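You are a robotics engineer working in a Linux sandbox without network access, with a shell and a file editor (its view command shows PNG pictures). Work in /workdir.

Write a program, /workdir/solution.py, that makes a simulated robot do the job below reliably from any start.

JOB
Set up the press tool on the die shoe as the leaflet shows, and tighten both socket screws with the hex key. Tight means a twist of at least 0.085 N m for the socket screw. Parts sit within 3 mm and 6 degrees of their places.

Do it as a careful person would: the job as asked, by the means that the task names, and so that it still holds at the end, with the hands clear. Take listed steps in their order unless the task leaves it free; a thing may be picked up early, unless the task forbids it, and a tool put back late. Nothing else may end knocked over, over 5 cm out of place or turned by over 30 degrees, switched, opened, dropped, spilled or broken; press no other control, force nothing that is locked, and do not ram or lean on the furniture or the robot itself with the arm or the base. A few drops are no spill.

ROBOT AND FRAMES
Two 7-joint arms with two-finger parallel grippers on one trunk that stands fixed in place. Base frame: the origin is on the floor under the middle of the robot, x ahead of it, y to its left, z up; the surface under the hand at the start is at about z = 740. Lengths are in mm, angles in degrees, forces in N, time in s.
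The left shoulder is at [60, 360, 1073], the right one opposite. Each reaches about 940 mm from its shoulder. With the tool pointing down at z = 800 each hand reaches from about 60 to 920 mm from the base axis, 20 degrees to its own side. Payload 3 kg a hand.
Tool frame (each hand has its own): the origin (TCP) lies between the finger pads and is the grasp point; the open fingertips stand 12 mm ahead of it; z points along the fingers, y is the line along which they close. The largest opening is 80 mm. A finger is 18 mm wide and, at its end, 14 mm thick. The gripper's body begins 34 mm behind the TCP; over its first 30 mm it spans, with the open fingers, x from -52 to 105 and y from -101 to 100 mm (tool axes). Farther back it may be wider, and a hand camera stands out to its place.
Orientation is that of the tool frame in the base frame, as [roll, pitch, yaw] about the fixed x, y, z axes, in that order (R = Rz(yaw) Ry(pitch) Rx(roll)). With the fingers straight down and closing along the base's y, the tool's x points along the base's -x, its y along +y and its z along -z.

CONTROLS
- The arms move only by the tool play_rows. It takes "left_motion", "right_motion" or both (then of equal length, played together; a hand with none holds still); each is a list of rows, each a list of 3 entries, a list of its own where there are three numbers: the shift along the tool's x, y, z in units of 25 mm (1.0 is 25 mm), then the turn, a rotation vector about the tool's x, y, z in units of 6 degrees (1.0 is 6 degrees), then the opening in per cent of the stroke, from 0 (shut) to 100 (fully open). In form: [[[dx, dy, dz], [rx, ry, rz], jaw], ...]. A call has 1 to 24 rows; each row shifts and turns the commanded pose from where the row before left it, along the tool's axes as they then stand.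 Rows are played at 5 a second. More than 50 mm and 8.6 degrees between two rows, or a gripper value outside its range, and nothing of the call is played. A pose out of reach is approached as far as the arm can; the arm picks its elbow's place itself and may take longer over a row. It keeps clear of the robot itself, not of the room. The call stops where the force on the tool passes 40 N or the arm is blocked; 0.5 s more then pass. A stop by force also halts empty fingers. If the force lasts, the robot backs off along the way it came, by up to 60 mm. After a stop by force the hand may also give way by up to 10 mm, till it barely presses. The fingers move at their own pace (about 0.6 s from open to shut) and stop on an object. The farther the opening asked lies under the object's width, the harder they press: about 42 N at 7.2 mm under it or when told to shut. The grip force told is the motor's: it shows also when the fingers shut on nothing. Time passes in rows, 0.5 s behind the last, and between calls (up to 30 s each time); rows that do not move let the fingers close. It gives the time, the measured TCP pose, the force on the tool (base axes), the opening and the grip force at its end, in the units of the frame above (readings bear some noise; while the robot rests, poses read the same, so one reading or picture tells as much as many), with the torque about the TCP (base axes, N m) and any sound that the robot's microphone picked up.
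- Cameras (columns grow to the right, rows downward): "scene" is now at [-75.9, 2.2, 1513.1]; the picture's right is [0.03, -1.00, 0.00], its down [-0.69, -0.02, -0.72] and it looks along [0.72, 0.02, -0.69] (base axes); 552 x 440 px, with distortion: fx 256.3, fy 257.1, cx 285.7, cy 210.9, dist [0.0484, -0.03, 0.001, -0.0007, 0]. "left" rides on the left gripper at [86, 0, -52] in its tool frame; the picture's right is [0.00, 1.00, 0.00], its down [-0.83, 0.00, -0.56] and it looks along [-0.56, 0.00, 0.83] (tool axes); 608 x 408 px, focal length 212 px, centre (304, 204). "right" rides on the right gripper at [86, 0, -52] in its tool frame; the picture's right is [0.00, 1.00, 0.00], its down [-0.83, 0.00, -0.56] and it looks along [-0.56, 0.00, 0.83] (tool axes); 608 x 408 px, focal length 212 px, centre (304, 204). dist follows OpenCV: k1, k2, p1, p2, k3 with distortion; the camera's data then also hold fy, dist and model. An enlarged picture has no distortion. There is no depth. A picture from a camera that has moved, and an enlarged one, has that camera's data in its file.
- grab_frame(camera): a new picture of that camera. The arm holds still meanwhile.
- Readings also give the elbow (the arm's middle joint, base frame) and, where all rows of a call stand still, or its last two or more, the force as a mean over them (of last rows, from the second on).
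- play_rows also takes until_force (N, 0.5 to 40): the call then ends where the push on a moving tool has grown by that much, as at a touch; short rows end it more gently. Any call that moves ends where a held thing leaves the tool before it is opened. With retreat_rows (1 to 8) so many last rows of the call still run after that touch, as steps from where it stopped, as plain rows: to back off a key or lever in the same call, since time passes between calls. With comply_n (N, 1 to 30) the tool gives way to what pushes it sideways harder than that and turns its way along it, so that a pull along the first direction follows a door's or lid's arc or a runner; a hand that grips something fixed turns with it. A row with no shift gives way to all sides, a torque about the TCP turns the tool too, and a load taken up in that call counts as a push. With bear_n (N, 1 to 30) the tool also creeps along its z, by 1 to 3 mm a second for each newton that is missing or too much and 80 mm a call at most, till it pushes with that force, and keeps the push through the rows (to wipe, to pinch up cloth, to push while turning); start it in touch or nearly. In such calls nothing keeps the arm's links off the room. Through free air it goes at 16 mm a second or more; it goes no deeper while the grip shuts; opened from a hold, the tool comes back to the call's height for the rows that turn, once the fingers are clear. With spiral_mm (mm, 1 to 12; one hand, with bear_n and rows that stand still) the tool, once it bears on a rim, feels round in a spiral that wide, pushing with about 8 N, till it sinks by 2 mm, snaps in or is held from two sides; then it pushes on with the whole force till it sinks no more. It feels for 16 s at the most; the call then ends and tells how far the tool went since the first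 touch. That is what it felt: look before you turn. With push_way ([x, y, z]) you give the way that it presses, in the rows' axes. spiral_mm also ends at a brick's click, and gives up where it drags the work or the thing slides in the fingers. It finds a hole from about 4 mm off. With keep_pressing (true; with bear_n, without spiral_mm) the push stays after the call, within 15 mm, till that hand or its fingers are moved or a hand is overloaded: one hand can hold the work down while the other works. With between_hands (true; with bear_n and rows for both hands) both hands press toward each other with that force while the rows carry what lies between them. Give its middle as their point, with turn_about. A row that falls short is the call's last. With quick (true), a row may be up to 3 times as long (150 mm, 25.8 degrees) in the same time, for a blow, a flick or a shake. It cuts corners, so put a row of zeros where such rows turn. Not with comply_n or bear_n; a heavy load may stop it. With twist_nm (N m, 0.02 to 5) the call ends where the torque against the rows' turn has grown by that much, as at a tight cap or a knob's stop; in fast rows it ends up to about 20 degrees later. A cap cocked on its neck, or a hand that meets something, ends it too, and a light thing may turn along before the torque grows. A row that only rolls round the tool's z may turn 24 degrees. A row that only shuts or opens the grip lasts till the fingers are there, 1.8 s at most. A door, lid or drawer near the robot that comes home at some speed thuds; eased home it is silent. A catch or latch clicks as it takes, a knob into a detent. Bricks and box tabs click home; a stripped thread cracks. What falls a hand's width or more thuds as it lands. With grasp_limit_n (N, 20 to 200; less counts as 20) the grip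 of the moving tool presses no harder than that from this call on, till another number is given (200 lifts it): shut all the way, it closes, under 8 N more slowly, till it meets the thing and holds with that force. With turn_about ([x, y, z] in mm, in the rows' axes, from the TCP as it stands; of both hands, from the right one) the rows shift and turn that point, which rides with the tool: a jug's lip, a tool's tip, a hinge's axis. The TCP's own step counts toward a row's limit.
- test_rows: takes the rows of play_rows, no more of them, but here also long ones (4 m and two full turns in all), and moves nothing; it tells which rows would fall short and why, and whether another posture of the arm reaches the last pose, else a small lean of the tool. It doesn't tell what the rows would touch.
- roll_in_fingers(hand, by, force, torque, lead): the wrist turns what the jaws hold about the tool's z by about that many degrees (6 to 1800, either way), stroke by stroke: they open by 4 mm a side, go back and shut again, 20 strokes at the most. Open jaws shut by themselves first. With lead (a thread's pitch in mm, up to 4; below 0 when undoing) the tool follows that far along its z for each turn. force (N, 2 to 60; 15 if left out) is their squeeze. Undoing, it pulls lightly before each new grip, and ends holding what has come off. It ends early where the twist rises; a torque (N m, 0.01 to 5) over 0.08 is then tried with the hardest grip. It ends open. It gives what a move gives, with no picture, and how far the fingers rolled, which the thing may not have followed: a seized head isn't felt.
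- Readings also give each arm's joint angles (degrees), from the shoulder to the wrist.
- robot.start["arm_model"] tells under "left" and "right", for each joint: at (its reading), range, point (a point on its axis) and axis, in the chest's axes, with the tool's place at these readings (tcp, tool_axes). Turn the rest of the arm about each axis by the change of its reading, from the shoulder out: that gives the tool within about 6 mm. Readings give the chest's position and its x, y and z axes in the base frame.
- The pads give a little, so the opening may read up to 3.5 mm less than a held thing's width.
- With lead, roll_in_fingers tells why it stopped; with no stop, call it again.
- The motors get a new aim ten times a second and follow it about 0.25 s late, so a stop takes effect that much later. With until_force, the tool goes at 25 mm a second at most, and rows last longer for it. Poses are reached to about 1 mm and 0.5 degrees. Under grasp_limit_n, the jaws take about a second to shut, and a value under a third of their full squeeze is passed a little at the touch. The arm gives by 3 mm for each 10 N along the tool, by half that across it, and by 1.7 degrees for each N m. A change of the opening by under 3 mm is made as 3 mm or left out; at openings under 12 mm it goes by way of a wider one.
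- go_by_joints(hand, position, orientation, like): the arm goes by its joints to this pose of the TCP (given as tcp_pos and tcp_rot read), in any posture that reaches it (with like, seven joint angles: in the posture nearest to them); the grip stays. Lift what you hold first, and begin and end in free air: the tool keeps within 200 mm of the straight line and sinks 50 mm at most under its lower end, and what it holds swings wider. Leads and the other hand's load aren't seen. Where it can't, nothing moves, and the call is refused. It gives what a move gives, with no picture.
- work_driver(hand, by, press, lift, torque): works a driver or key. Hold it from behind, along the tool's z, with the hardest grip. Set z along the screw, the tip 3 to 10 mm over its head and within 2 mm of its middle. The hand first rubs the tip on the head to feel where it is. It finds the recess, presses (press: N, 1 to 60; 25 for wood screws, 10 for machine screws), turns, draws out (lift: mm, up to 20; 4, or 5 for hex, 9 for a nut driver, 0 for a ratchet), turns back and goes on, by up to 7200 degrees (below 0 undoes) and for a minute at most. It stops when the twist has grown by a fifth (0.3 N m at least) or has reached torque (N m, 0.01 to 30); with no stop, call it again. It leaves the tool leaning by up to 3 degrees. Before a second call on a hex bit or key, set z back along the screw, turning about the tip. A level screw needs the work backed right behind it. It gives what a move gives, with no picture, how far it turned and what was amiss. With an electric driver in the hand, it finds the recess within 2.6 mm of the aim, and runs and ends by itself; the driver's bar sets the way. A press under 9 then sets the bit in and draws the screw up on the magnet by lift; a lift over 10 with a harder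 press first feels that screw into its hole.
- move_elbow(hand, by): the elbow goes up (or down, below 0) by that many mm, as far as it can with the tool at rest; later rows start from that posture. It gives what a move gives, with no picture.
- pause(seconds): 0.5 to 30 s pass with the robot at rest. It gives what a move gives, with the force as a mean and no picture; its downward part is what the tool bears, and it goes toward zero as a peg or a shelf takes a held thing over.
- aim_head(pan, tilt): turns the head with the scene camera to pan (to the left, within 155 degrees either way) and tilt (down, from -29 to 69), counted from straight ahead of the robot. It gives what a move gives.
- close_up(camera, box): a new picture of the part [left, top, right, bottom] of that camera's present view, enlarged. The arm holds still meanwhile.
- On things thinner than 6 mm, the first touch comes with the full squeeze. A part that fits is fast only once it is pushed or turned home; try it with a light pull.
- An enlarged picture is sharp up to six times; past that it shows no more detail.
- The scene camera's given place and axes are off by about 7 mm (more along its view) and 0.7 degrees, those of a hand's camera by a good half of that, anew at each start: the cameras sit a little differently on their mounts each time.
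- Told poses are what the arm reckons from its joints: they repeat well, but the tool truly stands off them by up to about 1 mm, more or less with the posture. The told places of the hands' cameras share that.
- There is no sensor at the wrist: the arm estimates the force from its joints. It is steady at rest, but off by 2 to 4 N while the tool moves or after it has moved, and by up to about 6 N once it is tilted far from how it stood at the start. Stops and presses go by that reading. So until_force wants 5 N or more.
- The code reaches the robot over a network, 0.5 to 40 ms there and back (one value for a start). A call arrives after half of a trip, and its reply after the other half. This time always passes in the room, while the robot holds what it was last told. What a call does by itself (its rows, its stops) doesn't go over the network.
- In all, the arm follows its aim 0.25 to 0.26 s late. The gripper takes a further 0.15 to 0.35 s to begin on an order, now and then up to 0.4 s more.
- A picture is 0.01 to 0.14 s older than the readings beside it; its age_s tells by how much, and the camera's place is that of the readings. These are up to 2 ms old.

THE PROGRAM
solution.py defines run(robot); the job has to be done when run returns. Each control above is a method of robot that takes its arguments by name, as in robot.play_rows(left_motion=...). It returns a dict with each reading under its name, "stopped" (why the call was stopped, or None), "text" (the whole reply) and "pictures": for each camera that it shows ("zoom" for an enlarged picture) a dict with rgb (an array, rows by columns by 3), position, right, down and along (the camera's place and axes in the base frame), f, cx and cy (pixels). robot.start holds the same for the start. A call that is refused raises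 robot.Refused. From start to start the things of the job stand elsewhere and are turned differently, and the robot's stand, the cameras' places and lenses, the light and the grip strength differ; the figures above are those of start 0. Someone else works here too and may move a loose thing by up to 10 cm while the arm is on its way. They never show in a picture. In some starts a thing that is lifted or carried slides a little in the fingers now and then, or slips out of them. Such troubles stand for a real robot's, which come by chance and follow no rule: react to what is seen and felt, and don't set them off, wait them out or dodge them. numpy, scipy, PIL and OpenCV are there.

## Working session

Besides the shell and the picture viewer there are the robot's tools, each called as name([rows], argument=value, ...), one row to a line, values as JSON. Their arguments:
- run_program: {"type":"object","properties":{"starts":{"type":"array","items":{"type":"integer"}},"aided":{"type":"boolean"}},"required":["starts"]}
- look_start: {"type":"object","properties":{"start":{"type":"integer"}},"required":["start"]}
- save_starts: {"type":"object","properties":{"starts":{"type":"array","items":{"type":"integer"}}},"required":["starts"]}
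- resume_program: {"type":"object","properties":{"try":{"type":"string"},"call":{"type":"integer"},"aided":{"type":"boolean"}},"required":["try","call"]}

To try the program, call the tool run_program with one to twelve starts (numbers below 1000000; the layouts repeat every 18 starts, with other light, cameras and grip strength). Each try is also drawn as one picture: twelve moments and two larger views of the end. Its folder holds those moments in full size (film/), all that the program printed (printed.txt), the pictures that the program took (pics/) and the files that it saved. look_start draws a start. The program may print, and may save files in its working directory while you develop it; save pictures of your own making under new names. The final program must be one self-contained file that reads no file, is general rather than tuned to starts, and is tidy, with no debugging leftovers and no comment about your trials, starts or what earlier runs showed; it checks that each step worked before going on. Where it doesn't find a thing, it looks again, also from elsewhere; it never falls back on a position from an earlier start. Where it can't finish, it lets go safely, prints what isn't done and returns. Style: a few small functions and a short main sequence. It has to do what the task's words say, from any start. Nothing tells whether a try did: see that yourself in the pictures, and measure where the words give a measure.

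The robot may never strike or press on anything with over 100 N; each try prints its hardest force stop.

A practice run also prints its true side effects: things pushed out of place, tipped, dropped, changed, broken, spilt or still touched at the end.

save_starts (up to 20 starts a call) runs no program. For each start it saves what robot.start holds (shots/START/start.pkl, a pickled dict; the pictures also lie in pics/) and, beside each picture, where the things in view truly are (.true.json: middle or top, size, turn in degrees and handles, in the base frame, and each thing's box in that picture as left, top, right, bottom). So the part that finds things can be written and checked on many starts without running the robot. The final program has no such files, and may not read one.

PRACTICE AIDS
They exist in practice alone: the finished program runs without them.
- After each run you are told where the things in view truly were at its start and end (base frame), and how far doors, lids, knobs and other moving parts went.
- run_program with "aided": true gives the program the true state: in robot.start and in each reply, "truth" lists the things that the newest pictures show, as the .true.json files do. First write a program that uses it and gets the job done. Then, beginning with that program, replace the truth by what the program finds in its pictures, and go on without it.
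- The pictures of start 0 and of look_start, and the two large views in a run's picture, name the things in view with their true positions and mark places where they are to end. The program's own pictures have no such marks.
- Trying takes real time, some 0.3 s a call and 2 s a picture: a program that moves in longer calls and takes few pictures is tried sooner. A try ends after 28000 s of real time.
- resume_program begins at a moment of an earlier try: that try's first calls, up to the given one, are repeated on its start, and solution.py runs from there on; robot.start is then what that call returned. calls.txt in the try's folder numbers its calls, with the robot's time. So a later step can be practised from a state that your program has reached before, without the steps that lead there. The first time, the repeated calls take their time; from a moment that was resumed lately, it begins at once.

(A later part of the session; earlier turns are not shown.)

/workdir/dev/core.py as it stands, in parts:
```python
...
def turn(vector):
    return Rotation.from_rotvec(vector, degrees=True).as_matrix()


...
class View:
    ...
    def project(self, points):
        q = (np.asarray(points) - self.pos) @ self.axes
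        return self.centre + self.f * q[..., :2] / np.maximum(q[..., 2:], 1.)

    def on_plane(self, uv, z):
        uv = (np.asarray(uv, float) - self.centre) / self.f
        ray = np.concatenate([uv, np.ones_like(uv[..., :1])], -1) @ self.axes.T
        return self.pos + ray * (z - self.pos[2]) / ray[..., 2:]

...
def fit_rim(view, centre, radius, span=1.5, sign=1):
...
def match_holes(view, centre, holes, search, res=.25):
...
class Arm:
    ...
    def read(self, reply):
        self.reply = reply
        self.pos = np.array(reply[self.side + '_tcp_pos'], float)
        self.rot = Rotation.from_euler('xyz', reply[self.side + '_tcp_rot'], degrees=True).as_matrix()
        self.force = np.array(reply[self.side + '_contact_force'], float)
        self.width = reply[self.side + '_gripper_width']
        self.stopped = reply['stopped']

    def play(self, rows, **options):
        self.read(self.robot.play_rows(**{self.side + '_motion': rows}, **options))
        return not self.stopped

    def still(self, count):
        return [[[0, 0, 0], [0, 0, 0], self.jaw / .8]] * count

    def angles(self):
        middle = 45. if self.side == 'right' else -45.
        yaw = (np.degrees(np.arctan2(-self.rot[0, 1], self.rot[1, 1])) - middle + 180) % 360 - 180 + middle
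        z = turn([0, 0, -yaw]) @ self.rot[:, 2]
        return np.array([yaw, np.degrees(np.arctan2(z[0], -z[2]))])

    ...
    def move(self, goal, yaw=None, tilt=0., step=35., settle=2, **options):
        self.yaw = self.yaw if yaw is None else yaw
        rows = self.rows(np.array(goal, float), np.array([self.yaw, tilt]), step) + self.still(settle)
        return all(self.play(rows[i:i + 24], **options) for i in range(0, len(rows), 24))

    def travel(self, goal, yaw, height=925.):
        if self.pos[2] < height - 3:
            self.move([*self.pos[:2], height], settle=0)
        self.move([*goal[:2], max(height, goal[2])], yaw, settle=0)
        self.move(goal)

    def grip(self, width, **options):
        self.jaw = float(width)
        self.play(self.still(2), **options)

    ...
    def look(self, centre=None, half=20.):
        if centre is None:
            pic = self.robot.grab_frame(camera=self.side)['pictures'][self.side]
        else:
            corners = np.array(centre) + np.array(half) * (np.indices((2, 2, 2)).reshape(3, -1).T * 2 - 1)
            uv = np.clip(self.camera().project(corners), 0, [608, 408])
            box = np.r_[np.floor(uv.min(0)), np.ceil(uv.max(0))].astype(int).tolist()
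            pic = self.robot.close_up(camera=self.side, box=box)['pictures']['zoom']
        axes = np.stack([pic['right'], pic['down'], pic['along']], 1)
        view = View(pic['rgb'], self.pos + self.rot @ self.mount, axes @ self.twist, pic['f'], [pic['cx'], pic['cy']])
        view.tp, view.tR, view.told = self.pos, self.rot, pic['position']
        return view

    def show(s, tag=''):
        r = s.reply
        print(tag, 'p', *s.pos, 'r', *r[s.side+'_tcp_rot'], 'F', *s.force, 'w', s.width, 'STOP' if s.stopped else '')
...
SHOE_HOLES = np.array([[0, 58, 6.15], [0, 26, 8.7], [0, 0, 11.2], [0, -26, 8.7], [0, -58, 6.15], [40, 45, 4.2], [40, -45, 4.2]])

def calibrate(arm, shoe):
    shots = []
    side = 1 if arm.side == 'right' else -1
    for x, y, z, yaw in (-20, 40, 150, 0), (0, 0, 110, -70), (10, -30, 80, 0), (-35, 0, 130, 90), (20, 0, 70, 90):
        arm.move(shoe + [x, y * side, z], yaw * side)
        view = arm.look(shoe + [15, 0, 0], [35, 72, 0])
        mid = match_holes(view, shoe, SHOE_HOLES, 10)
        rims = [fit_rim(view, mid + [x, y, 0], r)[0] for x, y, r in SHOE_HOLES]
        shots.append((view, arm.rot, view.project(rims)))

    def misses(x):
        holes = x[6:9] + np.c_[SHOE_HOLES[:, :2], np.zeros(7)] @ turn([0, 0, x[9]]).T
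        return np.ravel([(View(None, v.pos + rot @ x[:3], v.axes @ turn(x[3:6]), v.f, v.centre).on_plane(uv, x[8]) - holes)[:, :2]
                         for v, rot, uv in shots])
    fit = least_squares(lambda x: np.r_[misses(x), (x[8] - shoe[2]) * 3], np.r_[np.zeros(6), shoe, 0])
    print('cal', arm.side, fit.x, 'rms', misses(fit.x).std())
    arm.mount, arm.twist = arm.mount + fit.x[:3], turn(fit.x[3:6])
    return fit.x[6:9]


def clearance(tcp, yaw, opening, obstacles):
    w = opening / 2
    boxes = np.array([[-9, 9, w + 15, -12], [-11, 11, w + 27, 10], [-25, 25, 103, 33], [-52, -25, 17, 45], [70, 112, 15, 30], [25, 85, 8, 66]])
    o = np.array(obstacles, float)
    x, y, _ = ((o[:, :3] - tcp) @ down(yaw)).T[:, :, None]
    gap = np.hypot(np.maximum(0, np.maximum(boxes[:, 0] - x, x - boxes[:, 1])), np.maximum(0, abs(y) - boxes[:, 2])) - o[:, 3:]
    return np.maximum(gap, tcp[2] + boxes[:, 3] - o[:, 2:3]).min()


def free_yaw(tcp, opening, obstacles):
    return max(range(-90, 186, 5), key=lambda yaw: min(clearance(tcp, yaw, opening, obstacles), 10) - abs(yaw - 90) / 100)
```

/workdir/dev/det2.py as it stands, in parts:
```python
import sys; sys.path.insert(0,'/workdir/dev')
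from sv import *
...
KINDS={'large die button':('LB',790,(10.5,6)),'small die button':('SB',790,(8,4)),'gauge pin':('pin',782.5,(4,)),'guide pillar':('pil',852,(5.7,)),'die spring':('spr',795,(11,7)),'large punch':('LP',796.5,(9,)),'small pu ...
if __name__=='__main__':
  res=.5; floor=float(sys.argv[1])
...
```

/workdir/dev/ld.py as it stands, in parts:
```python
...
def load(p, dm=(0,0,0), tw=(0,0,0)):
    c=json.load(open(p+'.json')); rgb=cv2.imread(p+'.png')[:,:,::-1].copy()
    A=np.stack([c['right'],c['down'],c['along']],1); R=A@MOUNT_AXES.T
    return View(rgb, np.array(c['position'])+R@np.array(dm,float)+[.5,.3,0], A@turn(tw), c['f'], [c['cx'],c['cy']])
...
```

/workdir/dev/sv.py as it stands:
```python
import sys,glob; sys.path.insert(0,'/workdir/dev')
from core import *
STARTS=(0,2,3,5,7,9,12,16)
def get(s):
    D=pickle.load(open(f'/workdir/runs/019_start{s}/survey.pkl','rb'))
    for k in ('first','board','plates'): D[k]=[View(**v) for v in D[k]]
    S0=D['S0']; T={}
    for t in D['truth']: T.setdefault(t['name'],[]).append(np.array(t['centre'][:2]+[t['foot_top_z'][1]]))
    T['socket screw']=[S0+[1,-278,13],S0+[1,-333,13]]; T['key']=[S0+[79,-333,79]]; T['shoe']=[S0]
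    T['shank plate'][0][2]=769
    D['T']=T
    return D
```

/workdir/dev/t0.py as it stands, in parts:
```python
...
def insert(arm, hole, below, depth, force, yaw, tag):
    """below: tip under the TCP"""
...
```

View /tmp/m.png

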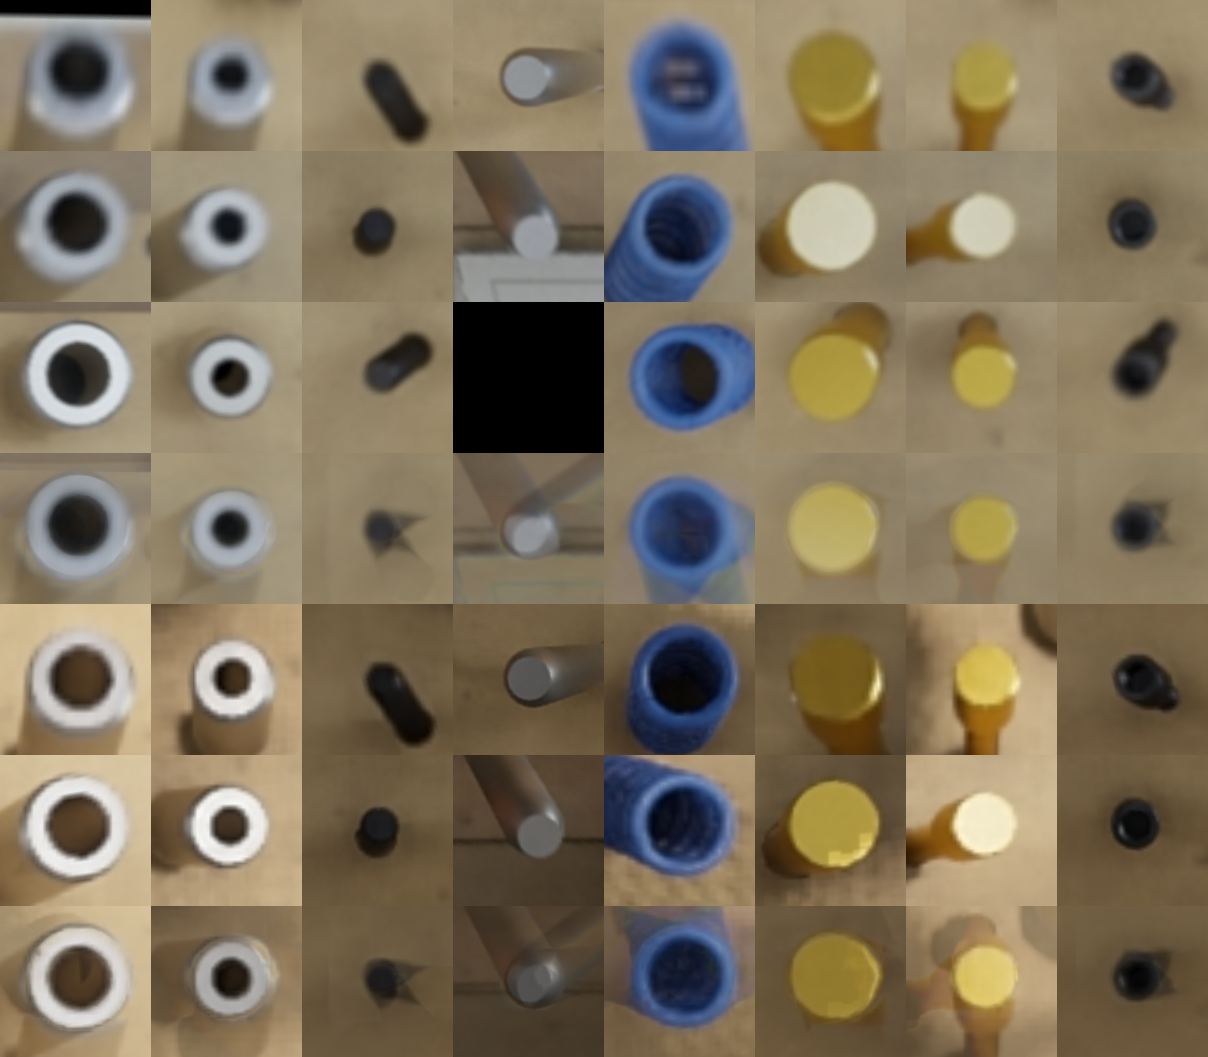

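```bash
cd /workdir
python3 - <<'EOF'
s=open('dev/core.py').read()
a=s.index('def calibrate'); b=s.index('def clearance')
s=s[:a]+'''def calibrate(arm, shoe):
    shots = []
    side = 1 if arm.side == 'right' else -1
    for x, y, z, yaw in (-20, 40, 150, 0), (0, 0, 110, -70), (10, -30, 80, 0), (-35, 0, 130, 90), (20, 0, 70, 90):
        arm.move(shoe + [x, y * side, z], yaw * side)
        shots.append((arm.look(shoe + [15, 0, 0], [35, 72, 0]), arm.rot))
    def fixed(x): return [View(v.rgb, v.pos + rot @ x[:3], v.axes @ turn(x[3:6]), v.f, v.centre) for v, rot in shots]
    def misses(x):
        holes = x[6:9] + np.c_[SHOE_HOLES[:, :2], np.zeros(7)] @ turn([0, 0, x[9]]).T
        return np.ravel([(v.on_plane(uv, x[8]) - holes)[:, :2] for v, uv in zip(fixed(x), seen)])
    x = np.r_[np.zeros(6), shoe, 0]
    for _ in range(3):
        seen = []
        for v in fixed(x):
            mid = match_holes(v, shoe, SHOE_HOLES, 10)
            seen.append(v.project([fit_rim(v, mid + [a, b, 0], r)[0] for a, b, r in SHOE_HOLES]))
        x = least_squares(lambda x: np.r_[misses(x), (x[8] - shoe[2]) * 3], x, loss='soft_l1', f_scale=.3).x
    print('cal', arm.side, x, 'rms %.2f' % misses(x).std())
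    arm.mount, arm.twist = arm.mount + x[:3], turn(x[3:6])
    return x[6:9]


'''+s[b:]
s=s.replace("""            pic = self.robot.grab_frame(camera=self.side)['pictures'][self.side]""","""            rep = self.robot.grab_frame(camera=self.side); pic = rep['pictures'][self.side]""")
s=s.replace("""            pic = self.robot.close_up(camera=self.side, box=box)['pictures']['zoom']""","""            rep = self.robot.close_up(camera=self.side, box=box); pic = rep['pictures']['zoom']""")
s=s.replace("view.tp, view.tR, view.told = self.pos, self.rot, pic['position']","view.tp, view.tR, view.truth = self.pos, self.rot, rep.get('truth', [])")
open('dev/core.py','w').write(s)
EOF
cat > dev/a1.py <<'EOF'

LOG=[]
def shot(arm,tag,*a):
    v=arm.look(*a); d=dict(v.__dict__); d['rgb']=cv2.imencode('.png',v.rgb)[1]; d['tag']=tag; d['w']=arm.width; LOG.append(d); return v
def near(v,name,p):
    c=[t for t in v.truth if t['name']==name]
    return min(c,key=lambda t:np.linalg.norm(np.array(t['centre'])-p)) if c else None
def held(arm,name,tag,length):
    v=shot(arm,tag+' '+name,arm.pos+[0,0,10-length/2],[20,20,length/2+12]); t=near(v,name,arm.pos)
    print('  ',tag,'t',arm.reply['t'],'w',arm.width,t and (arm.rot.T@(t['centre']-arm.pos)).round(1),t and t['tilt'])
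    return arm.width>4
KIND={'small die button':(17,24,7.5),'large die button':(22,24,7.5),'gauge pin':(8,38,12),'guide pillar':(12,110,18),'die spring':(22,30,9),'small punch':(13,52,8),'large punch':(18,52,8),'socket screw':(10,30,7)}
def survey(R,S,T):
    C=S+[-38,-235,25]; seen={}
    for yaw in (-90,0,90,180):
        R.move(C+turn([0,0,yaw])@[-25,0,200],yaw); v=shot(R,'survey',C,[170,135,10])
        for t in v.truth:
            if t['name'] in KIND and t['centre'][1]<S[1]-85: seen[(t['name'],tuple(t['centre']))]=t
    T[:]=list(seen.values())
def top(t): return np.array(t['centre'][:2]+[t['foot_top_z'][1]])
def do(R,S,S0,T,name,xy,mouth,end,force):
    d,length,hold=KIND[name]; err=S-S0
    for attempt in range(3):
        c=[t for t in T if t['name']==name and t['tilt']<10]
        if not c: print('MISSING',name,[(t['centre'],t['tilt']) for t in T if t['name']==name]); return
        t=c[0]; T.remove(t); p=top(t)+err; tcp=p+[0,0,12-hold]
        ob=[[*top(u),KIND[u['name']][0]/2] for u in T]+[[*(S0+[79+x,-333,80]),8] for x in (-30,-15,0,15,30)]
        yaw=free_yaw(tcp,d+12,ob); R.jaw=d+12; R.travel(p+[0,0,45],yaw)
        u=near(shot(R,'hover '+name,p-[0,0,8],d/2+10),name,p)
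        print(name,'t',R.reply['t'],'yaw',yaw,'clear %.0f'%clearance(tcp,yaw,d+12,ob))
        if not u or np.linalg.norm(top(u)-top(t))>1.5:
            u=near(shot(R,'moved '+name),name,p); print('MOVED',t['centre'],u and (u['centre'],u['tilt'])); R.move([*R.pos[:2],930]); survey(R,S,T); continue
        if not R.move(tcp,step=6,until_force=8): R.show('BUMP')
        R.grip(0); off=R.pos[2]-p[2]; w=R.width
        if w<4: print('EMPTY'); R.jaw=30; R.move([*R.pos[:2],930]); survey(R,S,T); continue
        R.move(R.pos+[0,0,30],step=7)
        if held(R,name,'lift',length):
            hole=S+[*xy,mouth]; below=length+off
            R.travel(hole+[0,0,below+9],90,height=max(900,870+below)); R.move(hole+[0,0,below+4])
            if held(R,name,'over',length): break
        print('DROPPED',name); R.jaw=30; R.move([*R.pos[:2],960]); shot(R,'dropped'); survey(R,S,T)
    else: return
    goal=S[2]+end+off+(8 if name=='die spring' else -1)
    R.move([*hole[:2],goal],step=4,settle=0,until_force=6); o='   in %.1f'%(R.pos[2]-off-S[2]-end)
    if name!='die spring':
        R.play(R.still(10),bear_n=min(force,14),comply_n=2); o+=' bear %.1f'%(R.pos[2]-off-S[2]-end)
    R.grip(d+10); z=R.pos[2]
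    if force>10:
        R.move([*hole[:2],z+hold+5]); R.grip(0); R.move([*hole[:2],S[2]+end+10],step=4,settle=0,until_force=6); o+=' touch %.1f'%(R.pos[2]-12.6-S[2]-end)
        R.play(R.still(10),bear_n=force,comply_n=2); o+=' push %.1f'%(R.pos[2]-12.6-S[2]-end)
    R.move([*R.pos[:2],max(z+40,900 if name=='die spring' else 0)]); u=near(shot(R,'done '+name,S+[*xy,end-5],20),name,S+[*xy,end-length/2])
    print(o,'true',u and ((top(u)-S0-[*xy,end]).round(0),u['tilt']))
def plate(L,S,S0,name,guess,end,dy):
    L.jaw=60; c=S0+guess; err=S-S0; print(name,'t',L.reply['t'])
    for attempt in range(3):
        L.travel(c+[0,dy,90],-90); t=near(shot(L,'hover '+name,c,[60,100,0]),name,c) or near(shot(L,'hover '+name),name,c)
        c2=np.r_[t['centre'][:2],t['foot_top_z'][0]]
        if np.linalg.norm(c2-c)>4: print('MOVED',c,c2,t['yaw'],t['tilt']); c=c2; continue
        c=c2; L.move(c+err+[0,dy,10],(t['yaw']+180)%180-180,step=8,until_force=8); L.grip(0); below=L.pos[2]-c[2]
        L.move(L.pos+[0,0,30],step=7); held(L,name,'lift',10)
        L.travel(S+[0,dy,87+below+8],-90,height=900); L.move(S+[0,dy,87+below+4])
        if held(L,name,'over',10): break
        print('DROPPED',name); L.jaw=60; shot(L,'dropped'); return
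    shot(L,'over full '+name)
    L.move(S+[0,dy,end+below-3],step=5,settle=0,until_force=8); o='   in %.1f'%(L.pos[2]-below-S[2]-end)
    L.play(L.still(10),bear_n=6,comply_n=2); o+=' bear %.1f'%(L.pos[2]-below-S[2]-end)
    L.grip(56); L.move([*L.pos[:2],925]); u=near(shot(L,'done '+name,S+[0,0,end],[30,75,10]),name,S)
    print(o,'true',u and (np.r_[u['centre'][:2],u['foot_top_z'][0]]-S0-[0,0,end],u['tilt'])); L.move([520,400,1000],-45)
def screws(R,S,S0):
    K=S+[79,-333,74]; name='t-handle hex key'
    R.jaw=30; R.travel(K+[0,0,60],0); shot(R,'hover key',K-[0,0,35],[40,20,45]); R.move(K,step=6,until_force=8); R.grip(0); R.move(K+[0,0,40],step=7); held(R,name,'lift',110)
    z=[S[2]+181]*2; tight=[0,0]; o=''
    for k in range(28):
        i=int(np.argmax(z)) if not any(tight) else 1-i
        P=np.r_[S[:2]+[0,(41,-41)[i]],z[i]]
        R.move([*R.pos[:2],970],R.angles()[0],settle=0); R.move([*P[:2],970],200,settle=0); R.move(P+[0,0,7])
        if k%8==0 or R.width<14:
            if not held(R,name,'over',110): print('DROPPED key'); return
        R.move(P-[0,0,12],step=3,settle=0,until_force=5); o+=' %d:%.1f'%(i,R.pos[2]-S[2])
        ok=R.play([[[0,0,0],[0,0,2],0]]*20,bear_n=5,twist_nm=.3); z[i]=R.pos[2]; o+='>%.1f'%(z[i]-S[2])
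        if not ok:
            tight[i]+=1; o+='T%.0f'%R.angles()[0]; R.play([[[0,0,0],[0,0,2/6],0]]+R.still(4),bear_n=5); o+='(%.2f)'%R.reply['right_ft_torque'][2]
            R.play([[[0,0,0],[0,0,-3/6],0]]+R.still(2))
        if min(tight)>=2: break
    print(o)
    R.move([*R.pos[:2],975],R.angles()[0]); shot(R,'done screws',S+[0,0,70],[15,70,15])
    R.move([*K[:2],975],0); R.move(K+[0,0,30]); R.move(K+[0,0,25]); held(R,name,'back',110)
    R.move(K,step=4,settle=0,until_force=6); print('key back %.1f'%(R.pos[2]-K[2])); R.grip(34); R.move(K+[0,0,120])
def job(robot):
    L, R = Arm(robot,'left'), Arm(robot,'right')
    for k,off in (('stripper plate',[35,-240]),('shank plate',[-50,-240]),('large punch',[77,278])):
        c=[t for t in robot.start['truth'] if t['name']==k]
        if c: S0=np.r_[np.array(c[0]['centre'][:2])+off,768.]; break
    LOG.append(dict(tag='S0',S0=S0))
    R.move([500,-400,1050],0); L.move(S0+[-20,0,220],0); SL=calibrate(L,S0); L.move([*L.pos[:2],950],settle=0); L.move([520,400,1000],-45)
    R.move(S0+[-20,0,220],0); S=calibrate(R,S0); R.move([*R.pos[:2],950],settle=0); T=[]; survey(R,S,T)
    LOG.append(dict(tag='S',S=S,SL=SL))
    def away(): R.move([*R.pos[:2],930],settle=0); R.move(S+[-60,-300,200],90)
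    for y in (26,-26): do(R,S,S0,T,'small die button',[0,y],0,10,30)
    do(R,S,S0,T,'large die button',[0,0],0,10,30)
    for y in (45,-45): do(R,S,S0,T,'gauge pin',[40,y],0,24,25)
    for y in (58,-58): do(R,S,S0,T,'guide pillar',[0,y],0,87,25)
    away(); plate(L,SL,S0,'stripper plate',[-35,240,-6],10,5)
    for y in (58,-58): do(R,S,S0,T,'die spring',[0,y],87,45,0)
    away(); plate(L,SL,S0,'punch plate',[-120,240,-6],45.4,0)
    for n,y in (('small punch',26),('small punch',-26),('large punch',0)): do(R,S,S0,T,n,[0,y],55.4,64.4,7)
    away(); plate(L,SL,S0,'shank plate',[50,240,-6],64,0)
    for y in (41,-41): do(R,S,S0,T,'socket screw',[0,y],71,83,5)
    screws(R,S,S0)
def run(robot):
    import contextlib
    with open('log.txt','w') as f, contextlib.redirect_stdout(f):
        try: job(robot)
        finally: pickle.dump(LOG,open('log.pkl','wb'))
EOF
cat dev/core.py dev/a1.py > solution.py
```

```text
(no output)
```

run_program(starts=[2,3], aided=true)

```text
start 2: the program ran to its end; ended at 983 s after 548 calls; force stops 1, the hardest at 40 N; side effects: none; picture: runs/020_start2/film.png
truly, at the start (base frame, mm): large die button middle [597.0, -157.0, 778.0], turned -66.0 degrees; large punch middle [661.0, -258.0, 771.0], turned -90.0 degrees; small die button middle [702.0, -276.0, 778.0], turned -172.0 degrees; small punch middle [661.0, -148.0, 771.0], turned -90.0 degrees; small die button middle [589.0, -236.0, 778.0], turned 174.0 degrees; small punch middle [661.0, -203.0, 771.0], turned -90.0 degrees; guide pillar middle [817.0, -203.0, 800.0], turned -90.0 degrees; gauge pin middle [583.0, -313.0, 764.0], turned -90.0 degrees; die spring middle [697.0, -157.0, 781.0], turned -97.0 degrees; guide pillar middle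 [817.0, -258.0, 800.0], turned -90.0 degrees; gauge pin middle [661.0, -313.0, 764.0], turned -90.0 degrees; die spring middle [702.0, -229.0, 781.0], turned 21.0 degrees; stripper plate middle [703.0, 260.0, 764.0], turned -90.0 degrees; punch plate middle [618.0, 260.0, 767.0], turned -90.0 degrees; shank plate middle [788.0, 260.0, 778.0], turned -90.0 degrees; socket screw middle [739.0, -258.0, 766.0], turned -90.0 degrees
truly, at the end (base frame, mm): large punch middle [880.0, 14.0, 748.0], turned 2.0 degrees; small die button middle [692.0, -208.0, 774.0], turned -2.0 degrees; guide pillar middle [737.0, 78.0, 801.0], turned -101.0 degrees; gauge pin middle [751.0, 78.0, 772.0], turned 148.0 degrees; guide pillar middle [672.0, -206.0, 772.0], turned -177.0 degrees; gauge pin middle [778.0, -25.0, 773.0], turned -102.0 degrees; stripper plate middle [703.0, 32.0, 776.0], turned -126.0 degrees; punch plate middle [698.0, 34.0, 815.0], turned -131.0 degrees; shank plate middle [696.0, 36.0, 849.0], turned -132.0 degrees; socket screw middle [739.0, -313.0, 766.0], turned -90.0 degrees; spindle washer middle [588.0, 460.0, 763.0], turned -90.0 degrees; t-handle hex key middle [968.0, -244.0, 748.0], turned -179.0 degrees; spindle bush middle [588.0, 530.0, 756.0], turned -90.0 degrees; wing nut middle [643.0, 495.0, 762.0], turned -90.0 degrees; press tool leaflet middle [989.0, -17.0, 873.0], turned -91.0 degrees; three-pin cam middle [778.0, 496.0, 762.0], turned -90.0 degrees

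start 3: the program crashed; ended at 187 s after 126 calls; force stops 0; side effects: none; picture: runs/020_start3/film.png
truly, at the start (base frame, mm): large die button middle [622.0, -315.0, 778.0], turned -25.0 degrees; large punch middle [661.0, -308.0, 771.0], turned -90.0 degrees; small die button middle [728.0, -195.0, 778.0], turned -3.0 degrees; small punch middle [661.0, -198.0, 771.0], turned -90.0 degrees; small die button middle [767.0, -230.0, 778.0], turned -115.0 degrees; small punch middle [661.0, -253.0, 771.0], turned -90.0 degrees; guide pillar middle [817.0, -253.0, 800.0], turned -90.0 degrees; gauge pin middle [583.0, -363.0, 764.0], turned -90.0 degrees; die spring middle [706.0, -268.0, 781.0], turned 18.0 degrees; guide pillar middle [817.0, -308.0, 800.0], turned -90.0 degrees; gauge pin middle [661.0, -363.0, 764.0], turned -90.0 degrees; die spring middle [778.0, -290.0, 781.0], turned -177.0 degrees; stripper plate middle [703.0, 210.0, 764.0], turned -90.0 degrees; punch plate middle [618.0, 210.0, 767.0], turned -90.0 degrees; shank plate middle [788.0, 210.0, 778.0], turned -90.0 degrees; socket screw middle [739.0, -308.0, 766.0], turned -90.0 degrees
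truly, at the end (base frame, mm): large die button middle [738.0, -30.0, 767.0], turned 15.0 degrees; large punch middle [661.0, -308.0, 771.0], turned -90.0 degrees; small die button middle [738.0, -4.0, 767.0], turned -11.0 degrees; small punch middle [661.0, -198.0, 771.0], turned -90.0 degrees; small die button middle [738.0, -56.0, 766.0], turned 42.0 degrees; small punch middle [661.0, -253.0, 771.0], turned -90.0 degrees; guide pillar middle [817.0, -253.0, 800.0], turned -90.0 degrees; gauge pin middle [773.0, 33.0, 772.0], turned -9.0 degrees; die spring middle [706.0, -268.0, 781.0], turned 18.0 degrees; guide pillar middle [817.0, -308.0, 800.0], turned -90.0 degrees; gauge pin middle [661.0, -363.0, 764.0], turned -90.0 degrees; die spring middle [778.0, -290.0, 781.0], turned -177.0 degrees; stripper plate middle [703.0, 210.0, 764.0], turned -90.0 degrees; punch plate middle [618.0, 210.0, 767.0], turned -90.0 degrees; shank plate middle [788.0, 210.0, 778.0], turned -90.0 degrees; socket screw middle [739.0, -308.0, 766.0], turned -90.0 degrees
Traceback (most recent call last):
  File "solution.py", line 297, in run
    try: job(robot)
         ~~~^^^^^^^
  File "solution.py", line 285, in job
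    for y in (45,-45): do(R,S,S0,T,'gauge pin',[40,y],0,24,25)
                       ~~^^^^^^^^^^^^^^^^^^^^^^^^^^^^^^^^^^^^^
  File "solution.py", line 213, in do
    u=near(shot(R,'hover '+name,p-[0,0,8],d/2+10),name,p)
           ~~~~^^^^^^^^^^^^^^^^^^^^^^^^^^^^^^^^^^
  File "solution.py", line 188, in shot
    v=arm.look(*a); d=dict(v.__dict__); d['rgb']=cv2.imencode('.png',v.rgb)[1]; d['tag']=tag; d['w']=arm.width; LOG.append(d); return v
  File "solution.py", line 136, in look
    rep = self.robot.close_up(camera=self.side, box=box); pic = rep['pictures']['zoom']
Refused: the box must be [left, top, right, bottom]
```

```bash
cd /workdir; cat runs/020_start2/log.txt; echo ------; cat runs/020_start3/log.txt
```

```text
cal left [  2.53   1.77  -1.9    0.36  -0.33  -0.05 737.8   20.64 768.    -0.33] rms 0.08
cal right [ -5.39   5.19   4.5    0.32  -0.35  -0.01 737.95  20.29 768.     0.05] rms 0.09
small die button t 63.1 yaw 35 clear 7
   lift t 68.8 w 16.0 [ 0.1 -0.1 16.9] 0
   over t 75.3 w 16.0 [-0.6  0.7 17.2] 0
   in 11.3 bear 8.9 touch 4.2 push -7.5 true (array([0., 0., 2.]), 3)
small die button t 93.3 yaw 90 clear 24
   lift t 99.1 w 16.0 [ 0.1 -0.4 15.5] 0
   over t 105.2 w 0.0 [-51.8  -0.3  33.1] 3
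DROPPED small die button
MISSING small die button [([690.0, -209.0, 774.0], 90)]
large die button t 128.2 yaw 90 clear 14
   lift t 134.0 w 20.7 [-0.4  0.3 16.7] 1
   over t 139.7 w 20.7 [-0.7 -0.1 17.1] 1
   in 11.4 bear 8.0 touch 4.4 push -7.6 true (array([0., 0., 1.]), 2)
gauge pin t 157.7 yaw 90 clear 21
   lift t 163.7 w 7.0 [ 0.1 -0.3 18.8] 1
   over t 169.6 w 7.0 [-0.2 -0.  19.8] 0
   in 88.5 bear 44.7 touch 27.4 push 9.8 true (array([  2.,  -7., -14.]), 90)
gauge pin t 188.9 yaw 90 clear 15
   lift t 194.9 w 6.6 [ 0.5  0.  18.6] 0
   over t 200.7 w 0.0 [-0.2 -0.  37.1] 0
DROPPED gauge pin
MISSING gauge pin []
guide pillar t 223.3 yaw 90 clear 24
   lift t 229.5 w 11.3 [-0.1 -0.3 49.3] 0
   over t 235.7 w 11.3 [ 0.5  0.3 49.4] 0
   in 0.3 bear 0.2 touch -3.1 push -9.0 true (array([0., 1., 0.]), 1)
guide pillar t 252.7 yaw 90 clear 31
   lift t 258.9 w 11.3 [ 0.3 -0.3 48.3] 0
   over t 264.8 w 11.3 [ 0.1 -0.1 49.3] 0
   in -0.4 bear -0.5 touch -3.2 push -9.0 true (array([-1.,  0., 14.]), 1)
stripper plate t 21.8
   lift t 292.9 w 43.7 [-4.7  0.3  7.4] 0
   over t 298.1 w 43.7 [-5.3 -0.4  7.6] 1
   in 1.2 bear 1.1 true (array([ 0.,  0., -1.]), 2)
die spring t 314.9 yaw 120 clear 10
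   lift t 321.0 w 20.7 [ 0.3  0.3 17.6] 0
   over t 326.9 w 20.7 [-0.1 -0.3 18.4] 0
   in 19.2 true (array([0., 0., 3.]), 2)
die spring t 338.4 yaw 120 clear 7
   lift t 344.3 w 20.3 [ 0.3 -0.2 17.9] 0
   over t 349.4 w 20.3 [-0.3  0.3 18.5] 0
   in 7.7 true (array([-1.,  0.,  0.]), 2)
punch plate t 311.9
   lift t 370.6 w 44.1 [0.1 0.4 4.7] 0
   over t 376.1 w 44.1 [ 0.  -0.2  5.2] 0
   in 0.8 bear 0.7 true (array([ 1. ,  1. , -1.4]), 2)
small punch t 391.2 yaw 90 clear 34
   lift t 397.0 w 11.7 [-0.6  0.4 30.6] 0
   over t 402.3 w 12.1 [-0.3  0.5 30.6] 0
   in 1.4 bear 1.4 true (array([1., 0., 2.]), 0)
small punch t 416.5 yaw 150 clear 11
   lift t 422.3 w 12.1 [ 0.2 -0.3 29.4] 0
   over t 428.4 w 12.1 [-0.3 -0.5 30.3] 0
   in 1.1 bear 1.0 true (array([ 1.,  0., -0.]), 1)
large punch t 441.6 yaw 90 clear 29
   lift t 447.4 w 16.8 [ 0.1 -0.2 29.3] 1
   over t 453.4 w 16.8 [-0.9 -0.5 29.8] 0
   in 43.2 bear 43.2 true (array([142.,  -6., -70.]), 87)
shank plate t 388.4
   lift t 475.3 w 43.7 [ 0.6  0.3 -5.5] 0
   over t 480.8 w 43.7 [ 0.5  0.4 -6.4] 0
   in 1.4 bear 1.4 true (array([ 0.,  0., -1.]), 2)
socket screw t 495.0 yaw 90 clear 22
   lift t 500.8 w 9.0 [ 0.4  0.3 20.3] 1
   over t 507.0 w 9.0 [ 0.2 -0.1 20.1] 0
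   in 3.7 bear 3.7 true (array([ 0., -1.,  2.]), 2)
MISSING socket screw []
   lift t 526.5 w 16.0 [-0.1  0.4 46.1] 0
   over t 535.4 w 16.0 None None
   over t 660.6 w 16.0 None None
   over t 788.7 w 16.0 None None
   over t 914.8 w 16.0 None None
 0:182.1>178.5 1:168.7>151.1 0:181.7>181.7 0:181.4>181.2 0:181.2>181.1 0:181.4>181.3 0:181.2>181.1 0:181.0>180.8 0:180.9>180.6 0:180.9>180.7 0:180.8>180.5 0:180.7>176.2 0:176.2>175.4 0:177.8>174.4 0:174.6>173.6 0:173.5>172.9 0:172.9>172.5 0:175.7>171.7 0:171.8>170.9 0:170.9>170.2 0:170.2>169.6 0:173.0>173.3 0:173.0>172.9 0:172.9>173.0 0:169.3>168.9T-20(0.09) 1:138.9>115.6 0:165.6>165.3 1:103.8>95.9
   back t 979.1 w 16.0 [ 3.9 -0.2 44.2] 4
key back 19.8
------
cal left [  2.6    2.61   0.93  -0.29  -0.15   0.04 737.81 -29.77 768.    -0.13] rms 0.07
cal right [ -4.66  -0.8    5.09   0.02   0.1   -0.19 737.65 -29.81 768.     0.07] rms 0.14
small die button t 63.8 yaw 90 clear 16
   lift t 69.7 w 15.7 [ 0.2 -0.4 16.7] 0
   over t 75.3 w 15.7 [-0.4  0.1 15.8] 0
   in 12.2 bear 8.2 touch 3.9 push -7.3 true (array([0., 0., 1.]), 2)
small die button t 95.3 yaw -65 clear 11
   lift t 101.2 w 15.4 [-1.1  0.2 16.9] 1
   over t 109.8 w 15.4 [-0.1 -0.7 17.2] 1
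   in 10.5 bear 8.5 touch 7.2 push -0.9 true (array([0., 0., 0.]), 0)
large die button t 128.4 yaw 50 clear 11
   lift t 134.2 w 20.4 [-0.2 -0.4 16.4] 1
   over t 140.5 w 20.4 [-0.3 -0.5 16.8] 1
   in 10.2 bear 8.4 touch 4.9 push -7.4 true (array([0., 0., 1.]), 3)
gauge pin t 159.0 yaw 90 clear 21
   lift t 165.1 w 6.7 [-0.3 -0.6 18.7] 0
   over t 171.8 w 6.7 [-0.4 -0.1 18.1] 1
   in 25.1 bear 13.6 touch 8.8 push 8.4 true (array([-6., -1., 34.]), 11)
```

```bash
cd /workdir; cat > dev/lg.py <<'EOF'
import sys; sys.path.insert(0,'/workdir/dev')
from core import *
def log(run):
    L=pickle.load(open(f'/workdir/runs/{run}/log.pkl','rb')); out=[]
    for d in L:
        if 'rgb' in d:
            v=View(cv2.imdecode(d['rgb'],1),d['pos'],d['axes'],d['f'],d['centre']); v.__dict__.update({k:x for k,x in d.items() if k not in ('rgb',)}); out.append(v)
    return out,{k:x for d in L if 'rgb' not in d for k,x in d.items()}
def sheet(views,cols=4,w=300,out='/tmp/m.png'):
    ims=[]
    for i,v in views:
        im=cv2.rotate(v.rgb[:,:,::-1],cv2.ROTATE_180); s=w/max(im.shape[:2]); im=cv2.resize(im,None,fx=s,fy=s,interpolation=cv2.INTER_AREA)
        cv2.putText(im,'%d %s'%(i,v.tag),(2,12),0,.42,(0,255,255),1); ims.append(im)
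    h=max(i.shape[0] for i in ims); M=np.zeros((h*((len(ims)+cols-1)//cols),w*cols,3),np.uint8)
    for k,im in enumerate(ims): M[k//cols*h:k//cols*h+im.shape[0],k%cols*w:k%cols*w+im.shape[1]]=im
    cv2.imwrite(out,M)
if __name__=='__main__':
    V,_=log(sys.argv[1])
    if len(sys.argv)==2: print(' | '.join('%d %s'%(i,v.tag) for i,v in enumerate(V)))
    else: sheet([(int(i),V[int(i)]) for i in sys.argv[2:]])
EOF
python3 dev/lg.py 020_start3; python3 dev/lg.py 020_start3 6 7 11 15 17 18 19; sed -n '108,126p' runs/020_start3/calls.txt | tr '\n' ';'; python3 - <<'EOF'
import sys; sys.path.insert(0,'dev')
from lg import *
V,_=log('020_start3')
for i in (6,7,11,15,18,19): print(i,V[i].tp,Rotation.from_matrix(V[i].tR).as_euler('xyz',degrees=True),V[i].w)
EOF
```

```text
0 survey | 1 survey | 2 survey | 3 survey | 4 hover small die button | 5 lift small die button | 6 over small die button | 7 done small die button | 8 hover small die button | 9 lift small die button | 10 over small die button | 11 done small die button | 12 hover large die button | 13 lift large die button | 14 over large die button | 15 done large die button | 16 hover gauge pin | 17 lift gauge pin | 18 over gauge pin | 19 done gauge pin
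108 165.1 s close_up;109 166.3 s play_rows;110 169.5 s play_rows;111 170.7 s play_rows;112 171.8 s play_rows;113 171.8 s close_up;114 173.3 s play_rows;115 175.9 s play_rows;116 177.8 s play_rows;117 179.4 s play_rows;118 180.9 s play_rows;119 181.6 s play_rows;120 182.8 s play_rows;121 184.1 s play_rows;122 184.1 s close_up;123 185.4 s play_rows;124 186.4 s play_rows;125 187.1 s play_rows;6 [737.2  -3.3 800.8] [179.7  -0.2 -90.1] 15.7
7 [733.8  -7.6 810.7] [179.1   0.  -90.2] 0.0
11 [733.4 -57.2 813.6] [179.2  -0.7 -90.4] 0.0
15 [734.6 -32.1 811.8] [179.2  -0.4 -90.2] 0.0
18 [774.9  13.5 828.1] [-179.9    0.2  -89.9] 6.7
19 [772.7  12.  832.9] [179.5  -0.4 -90. ] 5.9
```

View /tmp/m.png

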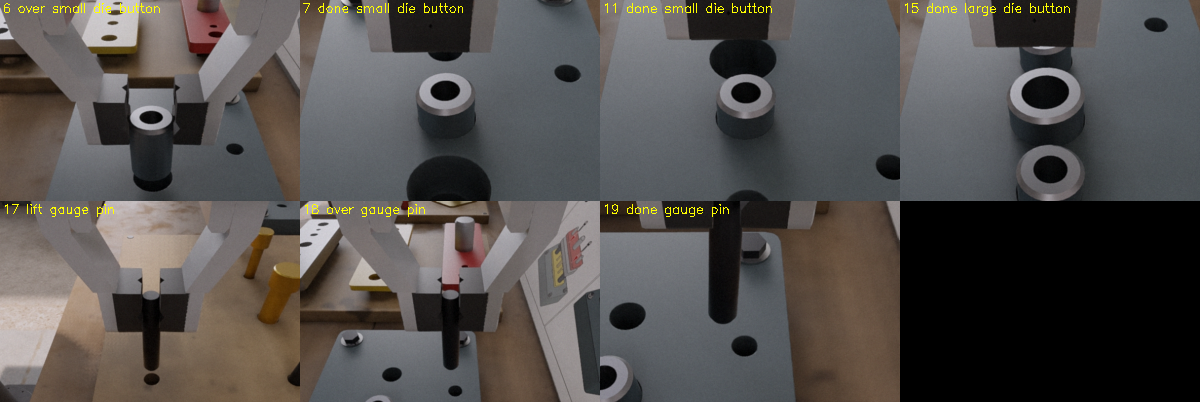

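```bash
cd /workdir
python3 - <<'EOF'
import json,glob,numpy as np
for s in range(18):
    T={}
    for f in glob.glob(f'shots/{s}/pics/*.true.json'):
        for t in json.load(open(f))['things']: T[(t['name'],tuple(t['centre']))]=t
    S=[np.array(c[:2])+[35,-240] for n,c in T if n=='stripper plate'][0]
    r=lambda p:int(np.hypot(*(np.array(p[:2])-[60,-360]))); l=lambda p:int(np.hypot(*(np.array(p[:2])-[60,360])))
    print(s,S,'R: farpin',r(S+[40,45]),'nearpin',r(S+[40,-45]),'pillar',r(S+[0,58]),'screw',r(S+[0,41]),'btn',r(S+[0,26]),'loose',max(r(c) for n,c in T if 'die' in n),'| L: farpin',l(S+[40,45]),'plate',l(S),l(S+[50,240]))
EOF
grep -n "" runs/020_start3/calls.txt | sed -n '42,56p' | tr '\n' ';'
```

```text
0 [688.  70.] R: farpin 819 nearpin 771 pillar 795 screw 785 btn 776 loose 716 | L: farpin 711 plate 691 679
1 [688.  20.] R: farpin 791 nearpin 747 pillar 765 screw 756 btn 747 loose 662 | L: farpin 730 plate 714 685
2 [738.  20.] R: farpin 834 nearpin 792 pillar 807 screw 798 btn 790 loose 668 | L: farpin 776 plate 758 734
3 [738. -30.] R: farpin 810 nearpin 772 pillar 781 screw 772 btn 765 loose 721 | L: farpin 796 plate 782 743
4 [588. -80.] R: farpin 654 nearpin 614 pillar 626 screw 617 btn 610 loose 577 | L: farpin 691 plate 687 611
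5 [688. -30.] R: farpin 766 nearpin 726 pillar 738 screw 729 btn 721 loose 711 | L: farpin 751 plate 739 694
6 [738.  20.] R: farpin 834 nearpin 792 pillar 807 screw 798 btn 790 loose 748 | L: farpin 776 plate 758 734
7 [738.  20.] R: farpin 834 nearpin 792 pillar 807 screw 798 btn 790 loose 817 | L: farpin 776 plate 758 734
8 [688.  20.] R: farpin 791 nearpin 747 pillar 765 screw 756 btn 747 loose 636 | L: farpin 730 plate 714 685
9 [638. -80.] R: farpin 698 nearpin 661 pillar 669 screw 661 btn 654 loose 606 | L: farpin 733 plate 726 659
10 [638. -80.] R: farpin 698 nearpin 661 pillar 669 screw 661 btn 654 loose 661 | L: farpin 733 plate 726 659
11 [738.  20.] R: farpin 834 nearpin 792 pillar 807 screw 798 btn 790 loose 738 | L: farpin 776 plate 758 734
12 [688.  70.] R: farpin 819 nearpin 771 pillar 795 screw 785 btn 776 loose 694 | L: farpin 711 plate 691 679
13 [688.  20.] R: farpin 791 nearpin 747 pillar 765 screw 756 btn 747 loose 713 | L: farpin 730 plate 714 685
14 [688.  20.] R: farpin 791 nearpin 747 pillar 765 screw 756 btn 747 loose 676 | L: farpin 730 plate 714 685
15 [638. -80.] R: farpin 698 nearpin 661 pillar 669 screw 661 btn 654 loose 654 | L: farpin 733 plate 726 659
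16 [688.  20.] R: farpin 791 nearpin 747 pillar 765 screw 756 btn 747 loose 661 | L: farpin 730 plate 714 685
17 [738.  70.] R: farpin 860 nearpin 814 pillar 835 screw 825 btn 817 loose 779 | L: farpin 758 plate 737 729
42:42 69.7 s close_up;43:43 70.9 s play_rows;44:44 72.6 s play_rows;45:45 74.2 s play_rows;46:46 75.3 s play_rows;47:47 75.3 s close_up;48:48 76.6 s play_rows;49:49 79.1 s play_rows;50:50 80.7 s play_rows;51:51 81.8 s play_rows;52:52 83.2 s play_rows;53:53 84.2 s play_rows;54:54 86.7 s play_rows;55:55 87.7 s play_rows;56:56 87.7 s close_up;
```

```bash
cd /workdir
cat > dev/t9.py <<'EOF'

def run(robot):
    R=Arm(robot,'right'); R.jaw=0; P=R.pos.copy()
    def sh(t): print(t,'p',*(R.pos-[P[0],P[1],790.6]).round(1),'ang',R.angles().round(1),'F',*R.force,'w',R.width,'STOP' if R.stopped else '')
    R.move([*P[:2],788],step=4,settle=0,until_force=6); sh('touch')
    for k in range(7):
        R.play([[[0,0,2/25],[0,0,0],0]]+R.still(3)); sh('step')
        if k in (3,6): R.look(R.pos-[0,0,14],18)
        if R.force[2]>30: break
    R.move(R.pos+[0,0,25]); v=R.look(R.pos-[0,0,35],18); print([(t['centre'],t['tilt']) for t in v.truth if 'button' in t['name']])
EOF
cat dev/core.py dev/t9.py > solution.py
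```

```text
(no output)
```

resume_program(try="020_start3", call=52, aided=true)

```text
start 3: the program ran to its end; ended at 95 s after 12 calls; force stops 0; side effects: none; picture: runs/021_start3/film.png
truly, at the start (base frame, mm): large die button middle [622.0, -315.0, 778.0], turned -25.0 degrees; large punch middle [661.0, -308.0, 771.0], turned -90.0 degrees; small die button middle [728.0, -195.0, 778.0], turned -3.0 degrees; small punch middle [661.0, -198.0, 771.0], turned -90.0 degrees; small die button middle [767.0, -230.0, 778.0], turned -115.0 degrees; small punch middle [661.0, -253.0, 771.0], turned -90.0 degrees; guide pillar middle [817.0, -253.0, 800.0], turned -90.0 degrees; gauge pin middle [583.0, -363.0, 764.0], turned -90.0 degrees; die spring middle [706.0, -268.0, 781.0], turned 18.0 degrees; guide pillar middle [817.0, -308.0, 800.0], turned -90.0 degrees; gauge pin middle [661.0, -363.0, 764.0], turned -90.0 degrees; die spring middle [778.0, -290.0, 781.0], turned -177.0 degrees; stripper plate middle [703.0, 210.0, 764.0], turned -90.0 degrees; punch plate middle [618.0, 210.0, 767.0], turned -90.0 degrees; shank plate middle [788.0, 210.0, 778.0], turned -90.0 degrees; socket screw middle [739.0, -308.0, 766.0], turned -90.0 degrees
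truly, at the end (base frame, mm): large die button middle [622.0, -315.0, 778.0], turned -25.0 degrees; large punch middle [661.0, -308.0, 771.0], turned -90.0 degrees; small die button middle [737.0, -4.0, 774.0], turned -7.0 degrees; small punch middle [661.0, -198.0, 771.0], turned -90.0 degrees; small die button middle [767.0, -230.0, 778.0], turned -115.0 degrees; small punch middle [661.0, -253.0, 771.0], turned -90.0 degrees; guide pillar middle [817.0, -253.0, 800.0], turned -90.0 degrees; gauge pin middle [583.0, -363.0, 764.0], turned -90.0 degrees; die spring middle [706.0, -268.0, 781.0], turned 18.0 degrees; guide pillar middle [817.0, -308.0, 800.0], turned -90.0 degrees; gauge pin middle [661.0, -363.0, 764.0], turned -90.0 degrees; die spring middle [778.0, -290.0, 781.0], turned -177.0 degrees; stripper plate middle [703.0, 210.0, 764.0], turned -90.0 degrees; punch plate middle [618.0, 210.0, 767.0], turned -90.0 degrees; shank plate middle [788.0, 210.0, 778.0], turned -90.0 degrees; socket screw middle [739.0, -308.0, 766.0], turned -90.0 degrees
touch p 0.0 0.1 3.9 ang [89.9 -0.1] F 0.3 0.5 -0.2 w 15.4 STOP
step p -0.1 0.1 3.9 ang [89.9 -0.1] F 1.1 0.5 2.8 w 15.4 
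step p -0.1 0.1 3.9 ang [89.9  0. ] F -0.6 -0.4 6.4 w 15.4 
step p 0.0 0.2 3.9 ang [89.9  0. ] F -2.0 -1.2 9.6 w 15.4 
step p 0.0 0.4 3.7 ang [89.9  0. ] F -3.5 -2.1 12.8 w 15.7 
step p 0.6 0.8 3.0 ang [90.   0.1] F -2.3 -2.2 15.0 w 15.7 
step p 1.5 0.7 2.2 ang [90.   0.1] F -2.6 -1.2 16.1 w 15.4 
step p 1.4 0.9 1.6 ang [90.   0.1] F -3.1 -1.7 17.2 w 15.4 
[([622.0, -315.0, 778.0], 0), ([737.0, -4.0, 774.0], 5), ([767.0, -230.0, 778.0], 0)]
```

```bash
cd /workdir; cat > dev/t9.py <<'EOF'

def run(robot):
    R=Arm(robot,'right'); P=np.array([737.65,-3.8,812]); R.jaw=27
    def sh(t): print(t,'p',*(R.pos-[P[0],P[1],790.6]).round(1),'ang',R.angles().round(1),'F',*R.force,'w',R.width,'STOP' if R.stopped else '')
    R.move(P); R.grip(0); sh('above')
    R.move([*P[:2],788],step=4,settle=0,until_force=6); sh('touch')
    for k in range(3):
        R.play(R.still(10),bear_n=30); sh('bear')
    R.move(R.pos+[0,0,25]); sh('up'); v=R.look(R.pos-[0,0,35],18); print([(t['centre'],t['tilt']) for t in v.truth if 'button' in t['name']])
EOF
cat dev/core.py dev/t9.py > solution.py
```

```text
(no output)
```

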